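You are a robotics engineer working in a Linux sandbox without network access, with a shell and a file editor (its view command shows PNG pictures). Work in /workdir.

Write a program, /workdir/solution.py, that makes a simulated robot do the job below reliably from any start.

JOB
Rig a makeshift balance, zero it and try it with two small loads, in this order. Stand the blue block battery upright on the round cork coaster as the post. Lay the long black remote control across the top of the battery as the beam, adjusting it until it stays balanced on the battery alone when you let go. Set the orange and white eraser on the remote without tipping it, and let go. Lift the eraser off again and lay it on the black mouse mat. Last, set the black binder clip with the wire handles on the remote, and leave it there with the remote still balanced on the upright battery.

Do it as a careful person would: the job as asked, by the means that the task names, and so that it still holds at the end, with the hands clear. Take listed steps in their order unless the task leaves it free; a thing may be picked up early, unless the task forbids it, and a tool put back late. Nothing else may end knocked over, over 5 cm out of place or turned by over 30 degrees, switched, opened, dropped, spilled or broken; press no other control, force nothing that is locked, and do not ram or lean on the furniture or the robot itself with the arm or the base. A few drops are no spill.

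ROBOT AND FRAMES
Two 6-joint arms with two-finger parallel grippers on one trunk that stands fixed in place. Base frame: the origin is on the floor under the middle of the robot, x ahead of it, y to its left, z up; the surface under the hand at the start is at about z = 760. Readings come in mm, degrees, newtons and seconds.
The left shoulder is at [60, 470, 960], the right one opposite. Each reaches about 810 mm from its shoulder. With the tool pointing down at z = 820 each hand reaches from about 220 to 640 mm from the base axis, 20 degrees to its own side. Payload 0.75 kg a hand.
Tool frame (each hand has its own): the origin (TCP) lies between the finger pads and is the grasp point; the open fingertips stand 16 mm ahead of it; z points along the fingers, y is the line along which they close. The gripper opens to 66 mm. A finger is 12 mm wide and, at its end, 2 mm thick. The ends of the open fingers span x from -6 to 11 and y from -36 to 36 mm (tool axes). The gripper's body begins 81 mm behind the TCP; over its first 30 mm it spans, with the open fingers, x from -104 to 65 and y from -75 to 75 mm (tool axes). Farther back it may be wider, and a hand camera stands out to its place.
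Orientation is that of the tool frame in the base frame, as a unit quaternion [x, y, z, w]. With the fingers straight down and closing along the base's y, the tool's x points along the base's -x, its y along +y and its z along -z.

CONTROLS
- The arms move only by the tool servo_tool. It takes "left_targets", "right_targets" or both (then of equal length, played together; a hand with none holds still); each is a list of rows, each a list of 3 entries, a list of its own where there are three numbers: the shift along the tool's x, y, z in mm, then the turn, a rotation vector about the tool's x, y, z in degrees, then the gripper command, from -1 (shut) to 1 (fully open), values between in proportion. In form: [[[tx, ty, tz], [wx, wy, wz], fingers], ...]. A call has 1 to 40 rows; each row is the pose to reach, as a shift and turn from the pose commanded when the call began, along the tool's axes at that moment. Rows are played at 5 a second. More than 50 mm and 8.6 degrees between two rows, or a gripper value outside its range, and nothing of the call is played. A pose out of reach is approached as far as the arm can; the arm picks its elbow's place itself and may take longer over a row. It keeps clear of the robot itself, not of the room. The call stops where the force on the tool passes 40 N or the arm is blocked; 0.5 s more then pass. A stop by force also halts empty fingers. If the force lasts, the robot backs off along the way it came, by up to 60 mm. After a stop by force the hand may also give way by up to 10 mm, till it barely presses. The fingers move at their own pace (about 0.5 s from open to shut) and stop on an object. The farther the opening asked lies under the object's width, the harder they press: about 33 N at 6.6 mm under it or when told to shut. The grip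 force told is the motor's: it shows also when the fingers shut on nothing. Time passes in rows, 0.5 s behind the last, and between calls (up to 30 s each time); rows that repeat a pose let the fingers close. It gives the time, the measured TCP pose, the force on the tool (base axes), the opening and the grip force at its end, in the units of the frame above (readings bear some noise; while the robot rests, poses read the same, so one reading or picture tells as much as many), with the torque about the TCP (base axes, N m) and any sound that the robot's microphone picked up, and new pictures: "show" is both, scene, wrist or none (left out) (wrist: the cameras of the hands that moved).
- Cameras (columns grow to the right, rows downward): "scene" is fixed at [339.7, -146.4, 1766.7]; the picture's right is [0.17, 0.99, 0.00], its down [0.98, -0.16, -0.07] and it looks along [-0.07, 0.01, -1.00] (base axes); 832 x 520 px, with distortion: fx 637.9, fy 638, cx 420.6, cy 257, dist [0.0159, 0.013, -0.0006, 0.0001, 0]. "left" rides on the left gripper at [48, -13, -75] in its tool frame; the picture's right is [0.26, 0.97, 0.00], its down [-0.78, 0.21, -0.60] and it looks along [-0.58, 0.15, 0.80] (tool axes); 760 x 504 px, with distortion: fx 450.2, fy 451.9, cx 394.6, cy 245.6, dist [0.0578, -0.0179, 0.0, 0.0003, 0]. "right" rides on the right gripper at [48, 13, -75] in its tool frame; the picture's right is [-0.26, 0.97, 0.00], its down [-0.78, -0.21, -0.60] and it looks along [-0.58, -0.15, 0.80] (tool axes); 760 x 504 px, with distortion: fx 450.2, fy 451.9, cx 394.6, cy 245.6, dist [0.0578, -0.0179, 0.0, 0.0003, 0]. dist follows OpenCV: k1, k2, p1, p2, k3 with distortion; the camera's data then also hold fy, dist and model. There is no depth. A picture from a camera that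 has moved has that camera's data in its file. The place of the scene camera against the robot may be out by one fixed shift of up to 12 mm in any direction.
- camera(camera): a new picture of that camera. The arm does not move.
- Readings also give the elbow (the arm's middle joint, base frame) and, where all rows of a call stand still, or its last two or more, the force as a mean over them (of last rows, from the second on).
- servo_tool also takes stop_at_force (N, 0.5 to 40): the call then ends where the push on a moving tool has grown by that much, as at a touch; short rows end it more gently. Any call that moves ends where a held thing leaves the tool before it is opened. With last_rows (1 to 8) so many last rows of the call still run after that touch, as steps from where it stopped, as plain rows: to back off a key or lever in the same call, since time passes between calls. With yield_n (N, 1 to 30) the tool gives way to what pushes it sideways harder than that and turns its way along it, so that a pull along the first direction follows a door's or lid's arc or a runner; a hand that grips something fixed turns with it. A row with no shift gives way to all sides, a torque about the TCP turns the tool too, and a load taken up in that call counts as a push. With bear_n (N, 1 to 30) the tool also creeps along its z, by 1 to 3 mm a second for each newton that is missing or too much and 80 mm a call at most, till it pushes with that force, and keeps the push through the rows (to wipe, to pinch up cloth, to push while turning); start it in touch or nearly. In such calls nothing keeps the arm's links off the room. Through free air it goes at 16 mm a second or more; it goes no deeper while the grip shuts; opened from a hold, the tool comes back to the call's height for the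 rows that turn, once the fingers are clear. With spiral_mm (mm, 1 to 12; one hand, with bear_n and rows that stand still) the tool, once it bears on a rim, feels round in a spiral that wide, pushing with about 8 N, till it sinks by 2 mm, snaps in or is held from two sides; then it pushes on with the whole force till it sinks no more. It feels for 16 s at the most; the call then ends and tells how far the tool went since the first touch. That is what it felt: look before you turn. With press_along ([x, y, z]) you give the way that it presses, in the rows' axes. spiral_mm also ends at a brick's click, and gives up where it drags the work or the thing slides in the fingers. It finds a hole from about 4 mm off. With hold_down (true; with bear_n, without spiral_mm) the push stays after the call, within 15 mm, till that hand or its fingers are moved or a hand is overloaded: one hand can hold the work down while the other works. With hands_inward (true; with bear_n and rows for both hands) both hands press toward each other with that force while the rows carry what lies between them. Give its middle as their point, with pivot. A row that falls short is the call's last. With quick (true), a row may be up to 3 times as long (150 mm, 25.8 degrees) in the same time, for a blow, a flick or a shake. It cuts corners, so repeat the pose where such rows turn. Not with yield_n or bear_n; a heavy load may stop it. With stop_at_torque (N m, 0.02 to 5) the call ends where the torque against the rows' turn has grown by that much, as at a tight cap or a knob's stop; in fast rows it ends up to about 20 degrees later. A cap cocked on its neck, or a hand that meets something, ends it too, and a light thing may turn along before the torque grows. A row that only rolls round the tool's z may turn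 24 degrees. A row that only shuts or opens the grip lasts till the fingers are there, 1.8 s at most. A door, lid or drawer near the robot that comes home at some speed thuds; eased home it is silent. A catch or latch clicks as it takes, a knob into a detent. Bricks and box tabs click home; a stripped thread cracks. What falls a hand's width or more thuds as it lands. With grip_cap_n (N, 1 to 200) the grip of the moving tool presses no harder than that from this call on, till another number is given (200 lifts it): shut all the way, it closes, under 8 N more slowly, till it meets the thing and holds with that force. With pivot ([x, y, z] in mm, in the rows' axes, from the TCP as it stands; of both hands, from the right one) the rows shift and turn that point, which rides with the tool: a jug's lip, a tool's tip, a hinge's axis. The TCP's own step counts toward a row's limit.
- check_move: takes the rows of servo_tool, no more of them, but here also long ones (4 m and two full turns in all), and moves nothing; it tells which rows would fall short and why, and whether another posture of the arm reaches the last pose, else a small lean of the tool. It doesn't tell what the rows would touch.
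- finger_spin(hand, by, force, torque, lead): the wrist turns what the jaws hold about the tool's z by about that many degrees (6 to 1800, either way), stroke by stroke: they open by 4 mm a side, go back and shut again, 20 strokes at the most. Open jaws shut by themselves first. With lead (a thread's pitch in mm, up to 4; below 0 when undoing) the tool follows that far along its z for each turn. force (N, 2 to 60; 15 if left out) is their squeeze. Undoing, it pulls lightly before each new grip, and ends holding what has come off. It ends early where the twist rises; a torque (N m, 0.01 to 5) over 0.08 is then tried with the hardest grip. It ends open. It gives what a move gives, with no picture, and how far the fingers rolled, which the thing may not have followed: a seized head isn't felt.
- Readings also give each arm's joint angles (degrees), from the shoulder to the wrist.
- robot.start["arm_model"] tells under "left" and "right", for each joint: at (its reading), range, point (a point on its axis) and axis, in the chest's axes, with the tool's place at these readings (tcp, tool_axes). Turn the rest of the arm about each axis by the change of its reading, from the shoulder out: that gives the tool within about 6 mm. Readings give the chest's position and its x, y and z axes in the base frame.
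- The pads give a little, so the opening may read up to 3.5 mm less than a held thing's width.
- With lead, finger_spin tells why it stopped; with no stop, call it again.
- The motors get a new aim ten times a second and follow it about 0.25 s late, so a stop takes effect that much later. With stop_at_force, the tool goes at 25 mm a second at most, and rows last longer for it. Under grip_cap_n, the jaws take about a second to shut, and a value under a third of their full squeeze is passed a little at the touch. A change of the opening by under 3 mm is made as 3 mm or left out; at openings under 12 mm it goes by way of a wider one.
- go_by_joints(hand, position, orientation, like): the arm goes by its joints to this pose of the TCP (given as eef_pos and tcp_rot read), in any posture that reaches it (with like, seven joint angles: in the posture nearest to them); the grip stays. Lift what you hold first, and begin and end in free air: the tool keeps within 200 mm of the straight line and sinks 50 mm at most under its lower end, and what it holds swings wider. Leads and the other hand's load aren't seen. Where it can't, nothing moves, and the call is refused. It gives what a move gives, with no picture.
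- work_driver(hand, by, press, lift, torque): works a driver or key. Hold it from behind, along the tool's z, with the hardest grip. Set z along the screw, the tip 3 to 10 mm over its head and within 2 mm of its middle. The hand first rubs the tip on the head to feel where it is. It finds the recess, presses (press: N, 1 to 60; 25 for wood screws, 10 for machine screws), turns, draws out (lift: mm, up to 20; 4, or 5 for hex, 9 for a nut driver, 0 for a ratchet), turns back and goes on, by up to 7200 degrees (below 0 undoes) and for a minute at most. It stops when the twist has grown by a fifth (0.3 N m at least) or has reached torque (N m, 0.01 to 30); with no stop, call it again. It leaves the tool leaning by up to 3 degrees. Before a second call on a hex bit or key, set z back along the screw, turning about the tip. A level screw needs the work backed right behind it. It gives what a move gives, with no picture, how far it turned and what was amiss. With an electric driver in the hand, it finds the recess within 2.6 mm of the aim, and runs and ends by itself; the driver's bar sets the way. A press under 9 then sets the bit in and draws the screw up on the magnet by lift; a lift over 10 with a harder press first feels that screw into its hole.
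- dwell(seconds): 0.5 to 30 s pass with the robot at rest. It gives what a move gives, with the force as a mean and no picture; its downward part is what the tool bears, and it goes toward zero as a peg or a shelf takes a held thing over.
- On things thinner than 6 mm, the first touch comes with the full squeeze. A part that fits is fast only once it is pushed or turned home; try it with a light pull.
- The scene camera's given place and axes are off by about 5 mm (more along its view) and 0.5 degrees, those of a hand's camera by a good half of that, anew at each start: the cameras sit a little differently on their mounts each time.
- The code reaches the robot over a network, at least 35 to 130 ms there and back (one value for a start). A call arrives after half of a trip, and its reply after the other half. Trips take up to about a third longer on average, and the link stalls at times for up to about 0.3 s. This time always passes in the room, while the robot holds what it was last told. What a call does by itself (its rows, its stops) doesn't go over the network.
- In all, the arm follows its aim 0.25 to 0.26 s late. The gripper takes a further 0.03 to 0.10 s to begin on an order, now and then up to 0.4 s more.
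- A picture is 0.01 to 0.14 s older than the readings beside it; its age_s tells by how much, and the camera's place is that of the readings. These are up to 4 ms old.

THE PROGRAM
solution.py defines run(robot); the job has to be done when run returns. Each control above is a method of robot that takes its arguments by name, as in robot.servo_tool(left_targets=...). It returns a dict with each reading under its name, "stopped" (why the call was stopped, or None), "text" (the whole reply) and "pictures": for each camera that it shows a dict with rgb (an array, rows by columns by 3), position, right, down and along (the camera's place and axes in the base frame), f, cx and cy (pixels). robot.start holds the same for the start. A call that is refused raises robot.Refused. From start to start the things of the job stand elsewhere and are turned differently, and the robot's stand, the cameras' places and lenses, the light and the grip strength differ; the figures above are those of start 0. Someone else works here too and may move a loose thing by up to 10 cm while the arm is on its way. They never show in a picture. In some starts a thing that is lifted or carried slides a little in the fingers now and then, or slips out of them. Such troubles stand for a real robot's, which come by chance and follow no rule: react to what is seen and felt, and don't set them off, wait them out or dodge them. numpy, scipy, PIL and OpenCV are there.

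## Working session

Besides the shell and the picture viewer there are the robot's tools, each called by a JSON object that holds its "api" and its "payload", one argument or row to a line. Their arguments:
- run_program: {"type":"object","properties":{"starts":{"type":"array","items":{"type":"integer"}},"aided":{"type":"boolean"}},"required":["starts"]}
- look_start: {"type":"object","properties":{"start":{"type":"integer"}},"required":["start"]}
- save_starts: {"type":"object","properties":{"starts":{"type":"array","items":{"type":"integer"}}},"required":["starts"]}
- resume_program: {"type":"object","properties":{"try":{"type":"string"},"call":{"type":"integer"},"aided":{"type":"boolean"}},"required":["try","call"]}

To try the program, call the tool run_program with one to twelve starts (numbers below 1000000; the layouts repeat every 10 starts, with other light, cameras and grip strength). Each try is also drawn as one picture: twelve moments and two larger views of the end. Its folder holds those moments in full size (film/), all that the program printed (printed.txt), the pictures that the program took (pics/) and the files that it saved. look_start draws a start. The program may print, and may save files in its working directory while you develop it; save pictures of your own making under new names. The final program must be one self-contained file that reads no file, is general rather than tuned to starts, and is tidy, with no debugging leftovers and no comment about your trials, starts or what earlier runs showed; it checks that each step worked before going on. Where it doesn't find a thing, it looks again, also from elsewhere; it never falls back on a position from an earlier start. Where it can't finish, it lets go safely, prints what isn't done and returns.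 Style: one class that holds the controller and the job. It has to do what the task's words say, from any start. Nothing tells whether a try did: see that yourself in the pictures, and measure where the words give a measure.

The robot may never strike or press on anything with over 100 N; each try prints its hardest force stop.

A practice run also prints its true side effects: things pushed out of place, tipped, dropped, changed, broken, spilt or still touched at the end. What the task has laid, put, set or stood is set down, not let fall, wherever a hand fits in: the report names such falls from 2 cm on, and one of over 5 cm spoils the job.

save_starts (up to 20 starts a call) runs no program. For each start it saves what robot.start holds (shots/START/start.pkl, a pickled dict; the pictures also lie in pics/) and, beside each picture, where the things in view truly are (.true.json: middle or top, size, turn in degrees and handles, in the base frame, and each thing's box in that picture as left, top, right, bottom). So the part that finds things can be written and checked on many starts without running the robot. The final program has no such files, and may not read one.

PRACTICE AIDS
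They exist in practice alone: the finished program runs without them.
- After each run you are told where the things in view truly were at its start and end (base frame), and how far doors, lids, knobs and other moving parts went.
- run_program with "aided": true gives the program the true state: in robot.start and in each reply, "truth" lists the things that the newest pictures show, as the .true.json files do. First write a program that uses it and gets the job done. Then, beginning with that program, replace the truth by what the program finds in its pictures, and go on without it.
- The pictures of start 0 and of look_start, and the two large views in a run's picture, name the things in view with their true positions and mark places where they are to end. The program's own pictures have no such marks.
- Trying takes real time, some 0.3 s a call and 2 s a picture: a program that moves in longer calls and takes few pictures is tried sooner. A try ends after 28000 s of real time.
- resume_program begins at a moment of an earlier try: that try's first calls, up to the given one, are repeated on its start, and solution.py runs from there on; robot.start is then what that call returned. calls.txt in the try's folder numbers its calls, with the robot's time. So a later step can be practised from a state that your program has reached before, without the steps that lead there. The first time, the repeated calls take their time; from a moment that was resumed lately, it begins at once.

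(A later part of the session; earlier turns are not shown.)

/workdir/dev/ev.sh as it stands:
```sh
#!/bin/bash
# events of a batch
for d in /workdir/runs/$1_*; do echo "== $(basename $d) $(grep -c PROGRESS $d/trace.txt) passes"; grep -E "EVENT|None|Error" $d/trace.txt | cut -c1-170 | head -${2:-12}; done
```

```bash
cd /workdir; dev/ev.sh 041 | cut -c1-150; grep -E "PROGRESS|spot right eraser|plan eraser|made|clear" runs/041_start220/trace.txt | cut -c1-150
```

```text
== 041_start215 7 passes
EVENT 88 194s refit battery [ 0.4 -0.1 -0.3 -0.0 -0.1 -0.0]
== 041_start220 14 passes
EVENT 73 178s STOP stopped in row 13 (right hand): the held thing left the tool; the commanded pose is now the measured one
EVENT 73 178s SLID battery [-13.0  -9.0 -21.0] tilt 0>27 yaw -91.0>-76.0 at [415.0, -137.0, 791.0]
EVENT 76 186s MOVED battery [  0.0 -12.0  -4.0] tilt 27>0 yaw -76.0>-78.0 at [415.0, -149.0, 787.0]
EVENT 156 356s refit remote control [ 0.4  0.4 -2.6 -0.1 -0.2  0.2]
EVENT 254 537s STOP stopped in row 11 (right hand): the held thing left the tool; the commanded pose is now the measured one
EVENT 254 537s SLID eraser [  3.0  43.0 -85.0] tilt 0>90 yaw -146.0>-90.0 at [372.0, -49.0, 774.0]
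EVENT 372 821s SLID remote control [-2.0 -1.0 -5.0] tilt 0>1 yaw 175.0>-154.0 at [297.0, -22.0, 831.0]
EVENT 377 836s refit remote control [ 0.1  0.3 -5.8 -0.1 -0.3  0.0]
EVENT 490 1067s MOVED binder clip [ 32.0 -88.0   0.0] tilt 0>0 yaw 0.0>-3.0 at [362.0, -248.0, 771.0]
491  1067   measure right binder clip 0.09 None
EVENT 516 1141s STOP stopped in row 9 (right hand): the held thing left the tool; the commanded pose is now the measured one
EVENT 516 1141s SLID binder clip [ -9.0   0.0 -16.0] tilt 0>0 yaw -3.0>-2.0 at [362.0, -249.0, 771.0]
== 041_start222 7 passes
== 041_start223 9 passes
EVENT 70 174s refit battery [-0.1 -0.1 -2.6  0.1 -0.3  0.0]
EVENT 116 261s SLID remote control [ -5.0   0.0 -12.0] tilt 0>0 yaw 13.0>13.0 at [282.0, 125.0, 772.0]
EVENT 117 261s refit remote control [  0.5  -0.2 -12.0   0.1   0.2   0.3]
EVENT 121 278s STOP stopped in row 11 (left hand): the held thing left the tool; the commanded pose is now the measured one
EVENT 121 278s MOVED battery [ 17.0   7.0   0.0] tilt 1>0 yaw -57.0>-99.0 at [447.0, -52.0, 793.0]
EVENT 121 278s SLID remote control [-44.0  20.0 -48.0] tilt 0>165 yaw 13.0>-129.0 at [361.0, -11.0, 780.0]
EVENT 121 278s MOVED eraser [-3.0 -4.0  0.0] tilt 0>0 yaw -90.0>-88.0 at [327.0, -54.0, 769.0]
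EVENT 140 362s refit remote control [ 4.5 -0.5  1.5  0.0  1.2  0.1]
EVENT 142 373s SLID remote control [ 0.0  1.0  1.0] tilt 162>167 yaw -129.0>-167.0 at [284.0, 126.0, 840.0]
EVENT 159 392s MOVED remote control [-2.0 -0.0 -5.0] tilt 167>180 yaw -166.0>-164.0 at [281.0, 125.0, 768.0]
219   521   spot left remote control 0.50/0.74/0.48/1.00 None
EVENT 242 583s refit remote control [ 3.4 -0.2  0.4  0.0  0.8  0.2]
== 041_start224 8 passes
EVENT 102 247s MOVED remote control [ 15.0  26.0   0.0] tilt 0>0 yaw -172.0>-171.0 at [294.0, 216.0, 769.0]
103   247   measure left remote control 0.28 None
EVENT 183 436s refit eraser [ 1.4 -0.1  0.1  0.1 -4.6  0.4]
EVENT 185 449s SLID eraser [-2.0  1.0  2.0] tilt 0>4 yaw -90.0>-143.0 at [432.0, -8.0, 861.0]
EVENT 187 450s refit eraser [-0.1 -0.4 -1.2  0.0  2.7 -0.7]
== 041_start225 7 passes
EVENT 170 376s refit eraser [ 2.6 -0.5 -1.0 -0.3 -0.9 -0.6]
EVENT 212 460s refit eraser [ 1.9 -0.3 -1.5 -0.1 -0.8 -0.6]
== 041_start226 8 passes
EVENT 266 541s MOVED binder clip [-9.0 91.0  0.0] tilt 0>0 yaw 0.0>1.0 at [321.0, -19.0, 771.0]
267   541   measure right binder clip 0.01 None
== 041_start227 7 passes
EVENT 125 285s SLID remote control [-3.0 -0.0 -9.0] tilt 0>0 yaw 5.0>43.0 at [478.0, -9.0, 834.0]
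EVENT 128 293s refit remote control [-0.4 -0.1 -9.3  0.0  0.1 -0.1]
EVENT 162 359s refit eraser [ 3.4 -0.5 -1.6 -0.1 -1.0 -0.5]
EVENT 165 371s refit eraser [ 0.1  0.1 -3.5 -0.0  0.4  0.1]
== 041_start228 7 passes
EVENT 133 290s SLID remote control [-3.0 -1.0 -6.0] tilt 0>0 yaw -169.0>-148.0 at [346.0, 26.0, 791.0]
EVENT 135 299s SLID remote control [-1.0  0.0 -4.0] tilt 0>0 yaw -148.0>-136.0 at [478.0, -10.0, 830.0]
EVENT 139 308s refit remote control [  0.1   0.1 -10.4  -0.1  -0.3   0.1]
EVENT 182 394s refit eraser [ 1.8 -0.5 -1.3 -0.1 -1.1 -0.6]
== 041_start229 9 passes
EVENT 186 393s refit eraser [ 2.0 -0.5 -1.3 -0.2 -0.8 -0.3]
EVENT 258 542s MOVED binder clip [ 38.0 -74.0   0.0] tilt 0>0 yaw 0.0>-1.0 at [418.0, -234.0, 771.0]
259   542   measure right binder clip 0.01 None
270   578   spot right binder clip 0.22/0.37 None
EVENT 294 659s SLID binder clip [-5.0  3.0 -7.0] tilt 0>10 yaw -1.0>127.0 at [468.0, -69.0, 850.0]
EVENT 296 662s refit binder clip [-1.1  0.3 -6.2 -0.1  7.4 -0.0]
EVENT 296 662s SLID binder clip [ 0.0  1.0  1.0] tilt 6>9 yaw 127.0>130.0 at [469.0, -66.0, 850.0]
== 041_start230 7 passes
EVENT 176 382s refit eraser [ 2.6 -0.4 -1.4 -0.2 -1.1 -0.3]
== 041_start231 8 passes
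EVENT 98 245s MOVED remote control [ 23.0  49.0   0.0] tilt 0>0 yaw 5.0>5.0 at [297.0, 254.0, 769.0]
 99   245   measure left remote control 0.17 None
  0     0 PROGRESS 0
  0     0 clear hands
 53   134   spot right eraser 0.94/0.58 at [335.4 -48.9 763.2] 90 tilt 0.0 | true-est [-1.1  5.4 -0.2] yaw -0 tilt 0
 53   134 PROGRESS 1
 73   178 clear hands
 77   192 PROGRESS 1
117   260 PROGRESS 2
195   411 PROGRESS 3
197   420   spot right eraser 0.97/0.46 at [335.3 -49.0 763.2] 90 tilt 0.0 | true-est [-0.2  0.3 -0.2] yaw 0 tilt 0
197   420 plan eraser 0.00 cost 9 lean 24 heading 90>34 strain 0 0
197   420 plan eraser 0.00 cost 9 lean 24 heading 90>34 strain 0 0
241   503   spot right eraser 0.99/0.63 at [437.7 -58.7 834.6] 35 tilt 0.3 | true-est [ 0.5  1.8 -0.6] yaw -1 tilt 0
241   503 PROGRESS 4
243   510   spot right eraser 0.99/0.62 at [437.8 -58.4 834.6] 35 tilt 0.3 | true-est [ 0.2  1.7 -0.6] yaw -1 tilt 0
243   510 plan eraser 0.00 cost 0 lean 15 heading 35>-0 strain 0 0
243   510 plan eraser 0.00 cost 0 lean 15 heading 35>-0 strain 0 0
254   537 clear hands
260   555 PROGRESS 4
262   564   spot right eraser 0.46/0.93 at [377.0 -48.2 763.2] 90 tilt 0.0 | true-est [ 0.2  0.0  4.8] yaw 0 tilt 90
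265   571   spot right eraser 0.45/0.93 at [377.1 -48.4 763.3] 90 tilt 0.0 | true-est [ 0.3  0.1  4.7] yaw -0 tilt 90
265   571 plan eraser 0.00 cost 493 lean 45 heading 90>-0 strain 463 0
304   669   spot right eraser 0.47/0.93 at [377.3 -49.0 763.3] 90 tilt 0.0 | true-est [ 0.9  0.2  4.7] yaw 0 tilt 90
304   669 plan eraser 0.00 cost 0 lean 15 heading 90>-0 strain 0 0
339   741 PROGRESS 2
401   875 PROGRESS 3
403   884   spot right eraser 0.43/0.89 at [ 427.1 -187.4  762.7] 0 tilt 0.0 | true-est [ 0.3  0.4  5.3] yaw -1 tilt 90
403   884 plan eraser 0.00 cost 0 lean 15 heading 0>35 strain 0 0
403   884 plan eraser 0.00 cost 0 lean 15 heading 0>35 strain 0 0
445   961   spot right eraser 0.49/0.92 at [436.4 -57.2 834.7] 35 tilt 0.4 | true-est [ 0.4  1.2  4.3] yaw 0 tilt 90
445   961 PROGRESS 4
447   969   spot right eraser 0.48/0.92 at [436.7 -57.3 834.5] 35 tilt 0.4 | true-est [ 0.2  1.5  4.5] yaw 0 tilt 90
447   969 plan eraser 0.00 cost 0 lean 15 heading 35>-0 strain 0 0
447   969 plan eraser 0.00 cost 0 lean 15 heading 35>-0 strain 0 0
484  1049   spot right eraser 0.43/0.89 at [ 426.7 -186.2  762.7] 1 tilt 0.0 | true-est [ 0.7  0.3  5.3] yaw -0 tilt 90
484  1049 PROGRESS 5
491  1067 clear hands
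499  1095   spot right eraser 0.43/0.89 at [ 426.8 -186.3  762.7] 0 tilt 0.0 | true-est [ 0.6  0.3  5.3] yaw -0 tilt 90
499  1095 PROGRESS 5
516  1141 clear hands
526  1180   spot right eraser 0.41/0.90 at [ 426.7 -186.3  762.6] 0 tilt 0.0 | true-est [ 0.6  0.3  5.4] yaw -0 tilt 90
526  1180 PROGRESS 5
570  1279   spot right eraser 0.40/0.89 at [ 426.9 -186.2  762.7] 1 tilt 0.0 | true-est [ 0.5  0.2  5.3] yaw -0 tilt 90
572  1285 PROGRESS 6
572  1285 clear hands
```

View /workdir/runs/041_start220/film.png

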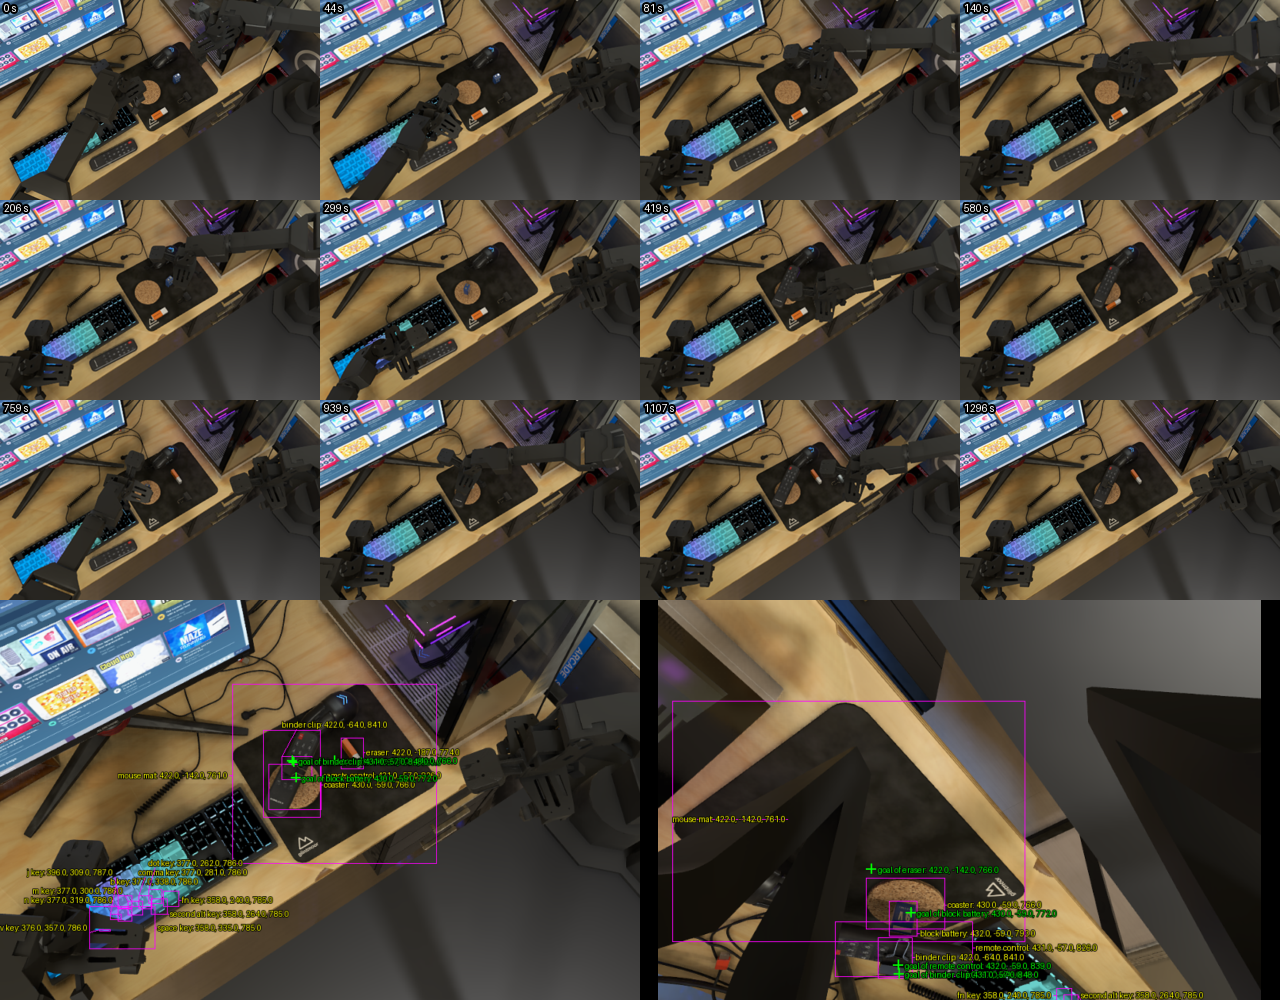

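```bash
cd /workdir && ls && cat dev/mk.sh && wc -l src/*.py && cat src/p1_helpers.py src/p1b_const.py
```

```text
__pycache__
dev
pics
runs
shots
solution.py
src
start0
#!/bin/bash
cd /workdir; cat $(ls src/p[0-9]*.py | LC_ALL=C sort) dev/harness.py > solution.py; python3 -m py_compile solution.py && wc -l solution.py
  447 src/p1_helpers.py
   66 src/p1b_const.py
  183 src/p2_ctl.py
  214 src/p3_move.py
  450 src/p4_job.py
 1360 total
"""Rig a balance from a battery and a remote control, and try it with two loads.

Things are found by fitting their outlines to the pictures. Each arm is first calibrated against
the mouse mat and the coaster, since its readings are some millimetres and degrees off. The left
hand lays the remote; the right hand moves all else, and looks whether each step has worked.

Lengths are in mm and angles in degrees. Poses are 4 x 4 matrices. A thing's frame lies in
the middle of its underside, with z up and y along the way the fingers close on it. A hand's
frame lies between the fingertips, with x the way its camera looks and z up the fingers.
"""
from itertools import product
from types import SimpleNamespace as Record

import cv2
import numpy as np
from numpy.linalg import inv, norm
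from scipy.ndimage import gaussian_filter1d
from scipy.spatial import ConvexHull
from scipy.spatial.transform import Rotation

RAD = np.pi / 180


# ---------------------------------------------------------------- poses

def frame(shift=(0, 0, 0), turn=(0, 0, 0)):
    pose = np.eye(4)
    pose[:3, :3] = cv2.Rodrigues(np.array(turn, float) * RAD)[0]
    pose[:3, 3] = shift
    return pose


def small(change):
    """The pose that six numbers (shift, turn) stand for."""
    return frame(change[:3], change[3:])


def numbers(pose):
    return np.r_[pose[:3, 3], Rotation.from_matrix(pose[:3, :3]).as_rotvec(degrees=True)]


def from_axes(position, axes):
    pose = frame(position)
    left, _, right = np.linalg.svd(np.array(axes, float).T)
    pose[:3, :3] = left @ right
    return pose


def facing(position, heading, lean=0):
    """An upright pose with x along the heading; a lean tips a hand's fingers that way."""
    return frame(position, (0, 0, heading)) @ frame(turn=(0, -lean, 0))


def both_ways(pose):
    return [pose, pose @ frame(turn=(0, 0, 180))]


def all_ways(position):
    return [facing(position, heading) for heading in range(0, 360, 30)]


def raised(pose, height, back=0):
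    return frame(place(facing((0, 0, 0), heading_of(pose)), (-back, 0, height))) @ pose


def heading_of(pose):
    return np.arctan2(-pose[0, 1], pose[1, 1]) / RAD


def tilt_of(pose):
    return np.arccos(np.clip(pose[2, 2], -1, 1)) / RAD


def wrap(angle, period=360):
    return (angle + period / 2) % period - period / 2


def place(pose, points):
    return np.asarray(points, float) @ pose[:3, :3].T + pose[:3, 3]


def adjoint(pose):
    """Turns small motions given in the pose's own axes into motions about the origin."""
    turn = pose[:3, :3]
    return np.block([[turn, np.cross(pose[:3, 3], turn.T).T * RAD], [np.zeros((3, 3)), turn]])


def unit(vectors):
    return vectors / (norm(vectors, axis=-1, keepdims=True) + 1e-12)


# ---------------------------------------------------------------- shapes

BRIGHT, DARK, BLUE, RED = (1, 0, 0), (-1, 0, 0), (-1, 0, 1), (1, -1.5, 0)
UP, DOWN = np.array([0, 0, 1.]), np.array([0, 0, -1.])


def edge_rows(start, end, one_side, other_side, spacing):
    """Samples of an edge: point, direction and the normals of the faces on both sides."""
    start, end = np.array(start, float), np.array(end, float)
    count = max(1, round(norm(end - start) / spacing))
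    return [(start + (end - start) * (k + 0.5) / count, unit(end - start), one_side, other_side)
            for k in range(count)]


def edge_set(rows, colour, rounding=0, width=0):
    """Edges with this colour on their inner side (None: any step), or wires of this width."""
    return Record(rows=np.array(rows), colour=colour, rounding=rounding, width=width)


def block(size, corner, rounding, spacing, colour):
    """The edges of a block with round upright corners and rounded edges."""
    radius = corner - rounding
    steps = np.linspace(0, 90, int(2 * np.sqrt(radius)) + 1)
    ring = [(sx * (size[0] / 2 - corner) + radius * np.cos((90 * k + step) * RAD),
             sy * (size[1] / 2 - corner) + radius * np.sin((90 * k + step) * RAD))
            for k, (sx, sy) in enumerate([(1, 1), (-1, 1), (-1, -1), (1, -1)]) for step in steps]
    corners = np.array([(x, y, z) for x, y in ring for z in (rounding, size[2] - rounding)])
    hull, rows = ConvexHull(corners), []
    faces = hull.equations[:, :3]
    for one, others in enumerate(hull.neighbors):
        for k, other in enumerate(others):
            if other > one and faces[one] @ faces[other] < 0.99999:
                ends = corners[np.delete(hull.simplices[one], k)]
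                rows += edge_rows(*ends, faces[one], faces[other], spacing)
    return edge_set(rows, colour, rounding)


def mirrored_rows(half, face=UP):
    """Samples of a line and of its mirror image, which show from the side that face points to."""
    lines = [np.array(half, float) * (1, side, 1) for side in (-1, 1)]
    return [row for line in lines for ends in zip(line, line[1:]) for row in edge_rows(*ends, face, DOWN, 1.2)]


def finger_lines(gap):
    """Each finger's outline as its camera sees it: near edge, tip and far edge."""
    return [np.array([(-15.5, side * (gap / 2 + 21), 50), (-5.2, side * gap / 2, 0),
                      (5.2, side * gap / 2, 0), (21.8, side * (gap / 2 + 4), 50)]) for side in (-1, 1)]


def finger_edges(gap):
    rows = [row for line in finger_lines(gap) for start, end in zip(line, line[1:])
            for row in edge_rows(start, end, (start + end) / 2 - line.mean(axis=0), np.zeros(3), 1)]
    return edge_set(rows, DARK)


def kind(name, size, edges, **more):
    """What is known of a thing in one posture.

    period: the turn after which it looks the same; labels: white print on its top;
    spots: points that have the colour tint, or round which the mat is bare;
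    enough, least: the share of its points that a picture has to bear out, anywhere or where it is expected;
    top: its full height; room: how far from its middle another thing may stand on it;
    grip: how high it is held; force: how hard; upright: if it has toppled, its usual frame.
    """
    points = np.vstack([each.rows[:, 0] + side * each.rounding for each in edges for side in (-1, 1)])
    usual = dict(top=size[2], period=180, labels=[], tint=None, spots=[], enough=0.6, least=0.45, upright=None)
    return Record(name=name, size=np.array(size), edges=edges, box=(points.min(axis=0), points.max(axis=0)),
                  **{**usual, **more})


def block_kind(name, size, outline, more_edges=(), **more):
    return kind(name, size, [block(size, *outline), *more_edges], **more)


def standing_battery(length, width):
    return block_kind('battery', (length, width, 45.2), (2.8, 2, 1.2, BLUE), tint=BLUE, spots=[(0, 0, 23)],
                      enough=0.7, least=0.52, top=48.5, room=(8, 13), grip=26, force=12)


def toppled_battery(width, height):
    return block_kind('battery', (45.2, width, height), (2, 2, 1.2, BLUE), tint=BLUE, spots=[(0, 0, height / 2)],
                      enough=0.62, grip=height / 2 - 3, force=12, upright=frame((-22.6, 0, height / 2), (0, 90, 0)))


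def eraser(width, height):
    """The eraser, whose orange sleeve leaves one end bare."""
    sleeve = [row for x in (-8.5, 29.2) for row in
              edge_rows((x, 2 - width / 2, height), (x, width / 2 - 2, height), (x, 0, 0), np.zeros(3), width / 25)]
    return block_kind('eraser', (62, width, height), (1.6, 1.6, 1.5, None), [edge_set(sleeve, RED)], period=360,
                      tint=RED, spots=[(0, 0, height), (22, 0, height)],
                      enough=0.66, grip=height / 2 - 1.5, force=12)


MAT = block_kind('mouse mat', (274, 320, 3), (22, 0, 5, DARK), room=(100, 125))
COASTER = block_kind('coaster', (100, 100, 6), (50, 0.4, 2.5, BRIGHT), period=1, enough=0.45, least=0.34, room=(24, 24))
BATTERY, TURNED_BATTERY = standing_battery(17.7, 26.6), standing_battery(26.6, 17.7)
REMOTE = block_kind('remote control', (175, 45.7, 15.7), (14, 5, 3, DARK), period=360, tint=RED, spots=[(70, 12, 17)],
                    labels=[(3.5 + 16.8 * column, 12.2 * row, 17.4) for column in range(-2, 4) for row in (-1, 0, 1)
                            if column or not row],
                    enough=0.52, least=0.41, top=17.4, room=(80, 18), grip=6.5, force=18)
UPTURNED_REMOTE = block_kind('remote control', (175, 45.7, 17.4), (14, 5, 6, None),
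                             enough=0.72, room=(80, 18), grip=7.5, force=18)
CLIP = kind('binder clip', (22, 32.6, 14.5),
            [edge_set(mirrored_rows([(-8.8, 0, 14.5), (-8.8, 16.3, 14.5), (6.6, 16.3, 12.9), (6.6, 0, 12.9)])
                      + mirrored_rows([(-8.8, 16.3, 14.5), (-11.2, 16.3, 0), (-11.2, 0, 0)], (-1, 0, 0)), None),
             edge_set(mirrored_rows([(11.7, 9.4, 5.8), (14.1, 5.3, 5.6), (36.9, 6.6, 3), (40.1, 4.5, 2.7),
                                     (41, 0, 2.6)]), None, width=1.3)],
            spots=[(x, side * y, 3) for x, y in ((-22, 10), (-5, 27), (10, 25), (22, 16), (36, 15), (49, 5))
                   for side in (-1, 1)],
            period=360, least=0.32, grip=5.5, force=10)

# Each thing's postures, the usual one first.
POSTURES = [[MAT], [COASTER], [BATTERY, toppled_battery(26.6, 17.7), toppled_battery(17.7, 26.6)],
            [REMOTE, UPTURNED_REMOTE], [eraser(22.3, 12), eraser(12, 22.3)], [CLIP]]


def distances(points, pose, box):
    """How far points lie from a box, which is given by its lowest and highest corner."""
    local = place(inv(pose), points)
    return norm(local - np.clip(local, *box), axis=-1)


def filling(box, count):
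    """A lattice of points that fills a box, with this many along each edge."""
    return np.array(list(product(*np.linspace(*box, count).T)))


def top_of(thing):
    return place(thing.pose, (0, 0, thing.top))


def rests_on(thing, support):
    offset = place(inv(support.pose), thing.pose[:3, 3]) - (0, 0, support.top)
    return (abs(offset) < (*support.room, 4)).all() and tilt_of(thing.pose) < 15 and thing.upright is None


def hand_balls(hand, gap):
    """The centres and radii of balls that fill a hand, from the fingertips to the body."""
    fingers = [(x, gap / 2 + y, z, radius) for x, y, z, radius in
               ((0, 2, 4, 5), (1, 5, 18, 10), (3, 10, 45, 19), (5, 12, 75, 25))]
    body = [(-44, 13, 89, 20), (-30, 45, 120, 30), (20, 45, 120, 30), (88, 20, 115, 30)]
    balls = np.array([(x, side * y, z, radius) for x, y, z, radius in fingers + body for side in (-1, 1)])
    return place(hand, balls[:, :3]), balls[:, 3]


def clearance(balls, pose, box):
    """How near the balls come to a box on their way down."""
    centres, radii = balls
    return min(min(distances(centres + height * UP, pose, box) - radii) for height in (0, 25, 50))


# ---------------------------------------------------------------- pictures

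def project(view, points):
    """Pixels of points that are given in the camera's own axes."""
    x, y = (points[..., k] / np.maximum(points[..., 2], 1) for k in (0, 1))
    k1, k2, p1, p2, k3 = view.distortion
    r2 = np.minimum(x * x + y * y, 2)
    swell = 1 + r2 * (k1 + r2 * (k2 + r2 * k3))
    return np.stack([x * swell + 2 * p1 * x * y + p2 * (r2 + 2 * x * x),
                     y * swell + 2 * p2 * x * y + p1 * (r2 + 2 * y * y)], -1) * view.focal + view.centre


def sample(image, pixels):
    grid = pixels.astype(np.float32).reshape(len(pixels), -1, 2)
    return cv2.remap(image, grid, None, cv2.INTER_LINEAR).reshape(pixels.shape[:-1] + image.shape[2:])


def all_free(image):
    return np.pad(np.ones(np.subtract(image.shape[:2], 4), np.float32), 2)


def without(view, pixels):
    """The view with the patch that these pixels span marked as hidden."""
    patch = cv2.fillConvexPoly(np.zeros_like(view.free), cv2.convexHull(np.int32(pixels)), 1)
    return Record(**dict(vars(view), free=view.free * (1 - cv2.dilate(patch, np.ones((9, 9))))))


def without_box(view, pose, box):
    return without(view, project(view, place(inv(view.pose) @ pose, filling(box, 2))))


def in_sight(view, pixels):
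    return sample(view.free, pixels) > 0.99


def silhouette(edges, eye):
    """The points of the edges that show from the eye, and their outward normals."""
    points, along, one, other = edges.rows.transpose(1, 0, 2)
    sight = eye - points
    shows = (one * sight).sum(1) * (other * sight).sum(1) <= 0
    normals = unit(np.cross(along, sight))
    normals *= np.where((normals * (one + other)).sum(1) < 0, -1, 1)[:, None]
    return (points + edges.rounding * normals)[shows], normals[shows]


def motion_slopes(points, slopes):
    return np.c_[slopes, np.cross(points, slopes) * RAD]


NO_MATCH = (np.zeros(0), np.zeros((0, 6)), 0)

# How far a fit may shift and turn a thing: one that lies level or leans on something, one that is
# seen from a slightly wrong place, and one that is fast, sinks, slides or pivots in the fingers.
LYING, LEANING, MISJUDGED = (6, 6, 0.2, 0.05, 0.05, 12), (6, 6, 8, 12, 8, 8), (1, 1, 1.5, 0.7, 0.7, 1)
FAST, SINKING = (0.4, 0.3, 0.4, 0.2, 0.3, 0.3), (0.02, 0.3, 5, 0.2, 10, 0.3)
SLIDING, PIVOTING = (5, 0.3, 5, 0.2, 0.3, 0.3), (5, 0.3, 5, 0.2, 10, 0.3)


def match_edges(view, edges, pose, reach):
    """Looks for edges within reach pixels of where the pose puts them.

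    Gives the misses in pixels, how they change with the pose, and the number of points in sight.
    """
    eye = inv(pose) @ view.pose
    points, normals = silhouette(edges, eye[:3, 3])
    local = place(inv(eye), points)
    pixels = project(view, local)
    if not len(points) or not (seen := (local[:, 2] > 30) & in_sight(view, pixels)).any():
        return NO_MATCH
    points, normals, scale = points[seen], normals[seen], view.focal[0] / local[seen, 2]
    across = normals @ eye[:3, :2]
    steps = np.arange(-reach - 3, reach + 3.1, 0.5)
    outward = unit(across)[:, None]
    lines = pixels[seen, None] + steps[:, None] * outward
    strips = sum(sample(view.rgb, lines + k * outward[..., ::-1] * (1, -1)) for k in (-1, 0, 1)) / 3
    blur = max(2, 0.8 * edges.width * scale.mean())
    if edges.width:
        strength = norm(gaussian_filter1d(strips, blur, axis=1, order=2, mode='nearest'), axis=2) * blur ** 2 / 1.7
    else:
        fall = -2 * gaussian_filter1d(strips, blur, axis=1, order=1, mode='nearest')
        strength = fall @ np.array(edges.colour) if edges.colour else 1.7 * norm(fall, axis=2)
    strength *= in_sight(view, lines + 3 * outward) & in_sight(view, lines - 3 * outward)
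    best = (strength * (1 - 0.5 * (steps / reach) ** 2))[:, 6:-6].argmax(axis=1) + 6
    before, peak, after = (strength[np.arange(len(best)), best + k] for k in (-1, 0, 1))
    found = (peak > 4) & (np.minimum(before, after) > 0) & (before + after < 2 * peak)
    miss = steps[best] + np.clip(0.25 * (after - before) / np.maximum(2 * peak - before - after, 1e-6), -1, 1)
    slopes = normals * (scale / norm(across, axis=1))[:, None]
    return miss[found] * 2 / blur, motion_slopes(points, slopes)[found] * 2 / blur, len(points)


def match_labels(view, labels, pose):
    """Looks for white labels in the picture seen as a plan. Gives what match_edges gives, but in mm."""
    eye, labels = inv(pose) @ view.pose, np.array(labels)
    low, high = labels.min(axis=0) - 10, labels.max(axis=0) + 10
    grid = np.dstack(np.meshgrid(np.arange(low[0], high[0], 0.4), np.arange(low[1], high[1], 0.4), labels[0, 2]))
    pixels = project(view, place(inv(eye), grid))
    ink = cv2.morphologyEx(sample(view.rgb, pixels).min(axis=2), cv2.MORPH_TOPHAT, np.ones((9, 9)))
    ink = cv2.GaussianBlur(ink, (0, 0), 4)
    peaks = grid[(ink == cv2.dilate(ink, np.ones((17, 17)))) & (ink > 2)]
    labels = labels[in_sight(view, project(view, place(inv(eye), labels)))]
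    if not len(peaks) or not len(labels):
        return NO_MATCH[:2] + (6 * len(labels),)
    shifts = peaks[norm(labels[:, None] - peaks, axis=2).argmin(axis=1)] - labels
    sight = unit(labels - eye[:3, 3])
    sideways = unit(np.cross(sight, eye[:3, 0]))
    normals = 1.5 * np.vstack([sideways, np.cross(sight, sideways)] * 3)
    return (normals * np.tile(shifts, (6, 1))).sum(1), motion_slopes(np.tile(labels, (6, 1)), normals), len(normals)


def match(view, thing, pose, reach):
    cues = [match_edges(view, edges, pose, reach) for edges in thing.edges]
    return cues + [match_labels(view, thing.labels, pose)] if thing.labels else cues


def robust_step(miss, slopes, scale, drift, spread):
    """The change of parameters that explains most misses and keeps the drift within its spread."""
    step = np.zeros(len(drift))
    for _ in range(4):
        weighted = slopes.T / (scale ** 2 + (miss - slopes @ step) ** 2)
        step = np.linalg.solve(weighted @ slopes + np.diag(spread ** -2.), weighted @ miss - drift / spread ** 2)
    return step


def share(view, thing, pose):
    """The share of a thing's points that the picture shows where this pose puts them. Labels count double."""
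    shares = [(abs(miss) < 1.2).sum() / max(count, 40) for miss, _, count in match(view, thing, pose, 4)]
    return np.mean(shares + shares[-1:] if thing.labels else shares)


def fit(view, thing, start, spread, reaches=(12, 7, 4, 3)):
    """Draws a pose onto the picture. Gives the share of points that match, and the pose."""
    pose = start
    for reach in reaches:
        misses, slopes, _ = zip(*match(view, thing, pose, reach))
        drift = numbers(inv(start) @ pose)
        pose = pose @ small(robust_step(np.concatenate(misses), np.vstack(slopes), reach / 5, drift, np.array(spread)))
    return share(view, thing, pose), pose


def best_fit(view, thing, starts, *limits):
    return max((fit(view, thing, start, *limits) for start in starts), key=lambda pair: pair[0])


def refine(view, thing, pose):
    """Fits a thing at rest from a pose that is a few millimetres off."""
    starts = [pose @ frame((shift, 0, 0)) for shift in (0, -3, 3)]
    return best_fit(view, thing, starts, LYING if tilt_of(pose) < 3 else LEANING)


def glint(view, battery, pose):
    """How bright the picture is where a toppled battery in this pose has its terminals."""
    points = [(24.5, y, battery.top / 2 + z) for y in range(-9, 10) for z in (0, 3, 6)]
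    return np.percentile(sample(view.rgb, project(view, place(inv(view.pose) @ pose, points)))[:, 0], 90)


def plan_of(view, thing, points, cell):
    """The picture laid onto a level grid of points, as four layers: the way that its edges
    run (two layers), where a thing's spots could lie, and where its labels could."""
    pixels = project(view, place(inv(view.pose), points))
    blur = 0.4 * cell * view.focal[0] / norm(view.pose[:3, 3] - points.mean(axis=(0, 1)))
    rgb, colour = sample(cv2.GaussianBlur(view.rgb, (0, 0), blur), pixels), thing.edges[0].colour
    valid = cv2.erode(sample(view.free, pixels), np.ones((5, 5))) > 0.99
    shade = cv2.GaussianBlur(rgb @ np.float32(colour or BRIGHT), (0, 0), 0.9 if colour else 0.5)
    rise = (cv2.Sobel(shade, cv2.CV_32F, 0, 1) + 1j * cv2.Sobel(shade, cv2.CV_32F, 1, 0)) * valid
    edges = -rise / np.hypot(abs(rise), 40) if colour else rise ** 2 / (abs(rise) ** 2 + 12 ** 2)
    if thing.tint:
        spots = cv2.dilate(np.clip((rgb @ np.float32(thing.tint) - 10) / 25, 0, 1), np.ones((3, 3)))
    else:
        spots = (1 - abs(edges)) * valid
    ink = cv2.morphologyEx(rgb.min(axis=2), cv2.MORPH_TOPHAT, np.ones((4, 4))) * valid
    ink = cv2.dilate(np.clip(ink / 25, 0, 1), np.ones((3, 3)))
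    layers = [edges.real, edges.imag, spots, 3 * (ink - cv2.GaussianBlur(ink, (0, 0), 2.5))]
    return cv2.GaussianBlur(np.dstack(layers).astype(np.float32), (0, 0), 0.7)


def search(view, thing, centre, radius, tilt=np.eye(4)):
    """For each heading, the pose near centre that best fits the picture seen as a plan.

    Gives pairs of score and pose, the best first.
    """
    level, eye = place(tilt, thing.size * (0, 0, 0.5))[2], view.pose[:3, 3] - centre
    span = max(norm(edges.rows[:, 0, :2], axis=1).max() + edges.rounding for edges in thing.edges)
    cell = max(1.0, np.sqrt(span) / 4.5)
    rim, room = int((1.2 * span + 2 * level * norm(eye[:2]) / eye[2]) / cell) + 4, int(radius / cell)
    axis = np.arange(-rim - room, rim + room + 1) * cell
    plan = plan_of(view, thing, np.dstack(np.meshgrid(axis, axis, level, indexing='ij')) + centre, cell)
    found = []
    for heading in np.arange(0, thing.period, 2 * cell / span / RAD):
        turn = facing((0, 0, 0), heading) @ tilt
        outlines = [silhouette(edges, place(inv(turn), eye)) for edges in thing.edges]
        points, normals = (np.vstack(part) for part in zip(*outlines))
        angles = np.angle(normals @ turn[:2, :3].T @ (1, 1j)) * (1 if thing.edges[0].colour else 2)
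        weights = np.c_[np.cos(angles), np.sin(angles), 0 * angles, 0 * angles] / len(points)
        for layer, marks in ((2, thing.spots), (3, thing.labels)):
            if marks:
                points = np.vstack([points, marks])
                weights = np.vstack([0.7 * weights] + [np.eye(4)[layer] * 0.3 / len(marks)] * len(marks))
        points = place(turn, points)
        points = eye + (points - eye) * ((level - eye[2]) / (points[:, 2] - eye[2]))[:, None]
        cells = np.clip(np.rint(points[:, :2] / cell).astype(int), -rim, rim) + rim
        template = np.zeros((2 * rim + 1, 2 * rim + 1, 4), np.float32)
        np.add.at(template, tuple(cells.T), weights)
        _, score, _, (column, row) = cv2.minMaxLoc(cv2.matchTemplate(plan, template, cv2.TM_CCORR))
        found.append((score, frame(centre + cell * np.array([row - room, column - room, 0])) @ turn))
    return sorted(found, key=lambda pair: -pair[0])


# ---------------------------------------------------------------- the robot and the room

JOINTS = [0, 1, 3, 4, 5, 6]  # the other joint is always at zero
SHOULDER = np.array([0, 1, 0, 0, 0, 0])  # the joint that lets the arm down
TOOL_TO_HAND = frame((4, 0, 14), (0, 180, 0))
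EASY_STRETCH, FULL_STRETCH, ARM_LENGTH = 560, 592, 606  # from the shoulder to the wrist
STRAIN_LIMIT = 900

# Friction holds each joint anywhere within a band round its aim: the band's middle and half
# width, how much of a miss corrects its leading edge, and how much of that the other edge.
BAND_MIDDLE = np.array([0, -0.6, 0.1, 0, -0.25, 0])
BAND_HALF = np.array([0.08, 1.1, 0.25, 0.06, 0.2, 0.04])
BAND_LEARNING = np.array([0.5, 0.8, 0.5, 0.4, 0.4, 0.4])
BAND_SHARING = np.array([1, 0.4, 0.8, 1, 0.9, 1])

# How far the calibration may go: for an arm (joint zeros, base, camera mount),
# for the mat and the coaster, and for one picture's camera.
ARM_SPREAD = np.r_[1.5, 1.5, 1.5, 3, 3, 3, 2, 2, 5, 0.3, 0.3, 0.3, 3, 3, 3, 0.3, 0.3, 0.3]
MARK_SPREAD = np.r_[20, 20, 1e-3, 1e-3, 1e-3, 2]
VIEW_SPREAD = np.r_[0.4, 0.4, 0.4, 0.1, 0.1, 0.1]

DESK = 760
DESK_MIDDLE = np.array([420, 0, DESK])
CRUISE, HOVER = DESK + 125, 18
BEAM_MARGIN = 11  # the least room between the balanced beam and a hand that works beside it
DRAW = 15  # how far a thing is drawn out of a tight place
REST = {'left': facing((270, 310, 990), -35), 'right': facing((165, -295, 960), 70)}

# What else stands on the desk, as boxes in the mat's frame.
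COMPUTER = (-96, -600, 0), (400, -188, 600)
KEYBOARD = (-84, 170, 0), (60, 620, 23)
KEYS = (-77, 173, 0), (60, 620, 35)
MOUSE = (67, -120, 0), (131, 6, 44)
CABLES = (145, -188, 0), (400, 400, 10)
CLUTTER = KEYS, MOUSE, CABLES
LANE = (-128, 113, HOVER)  # the way past the keyboard's corner

# The views of the coaster from which an arm is calibrated: swing, lean, distance, shift toward the mat.
SURVEY = [(0, 0, 200, 30), (35, 10, 170, 40), (10, 25, 190, 10), (-25, 15, 170, 30),
          (-10, 0, 130, 20), (20, 5, 130, 40), (0, 30, 230, 40)]

# A clip's handles reach past the remote's edge, so it is set down a little back and nose first.
CLIP_SEAT = frame((-2.5, 0, -0.3), (0, 4.5, 0))

STEPS = ['look the desk over', 'stand the battery on the coaster', 'balance the remote on the battery',
         'set the eraser on the remote', 'lay the eraser on the mouse mat', 'set the binder clip on the remote']
TRIES, SETBACKS_IN_A_ROW = 30, 7


class BalanceJob:
    """Drives both arms, reads the cameras and does the job.

    A step that goes wrong raises RuntimeError. The hands are then cleared, and the job goes on
    from the first step whose result no longer shows.
    """

    def __init__(self, robot):
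        self.robot = robot
        self.arms = self.left, self.right = [self.new_arm(name, robot.start) for name in ('left', 'right')]
        self.things = [Record(**vars(postures[0]), postures=postures, pose=None, support=None, origin=None)
                       for postures in POSTURES]
        self.mat, self.coaster, self.battery, self.remote, self.eraser, self.clip = self.things
        self.survey_views = []
        self.calibrated = self.eraser_tried = False
```

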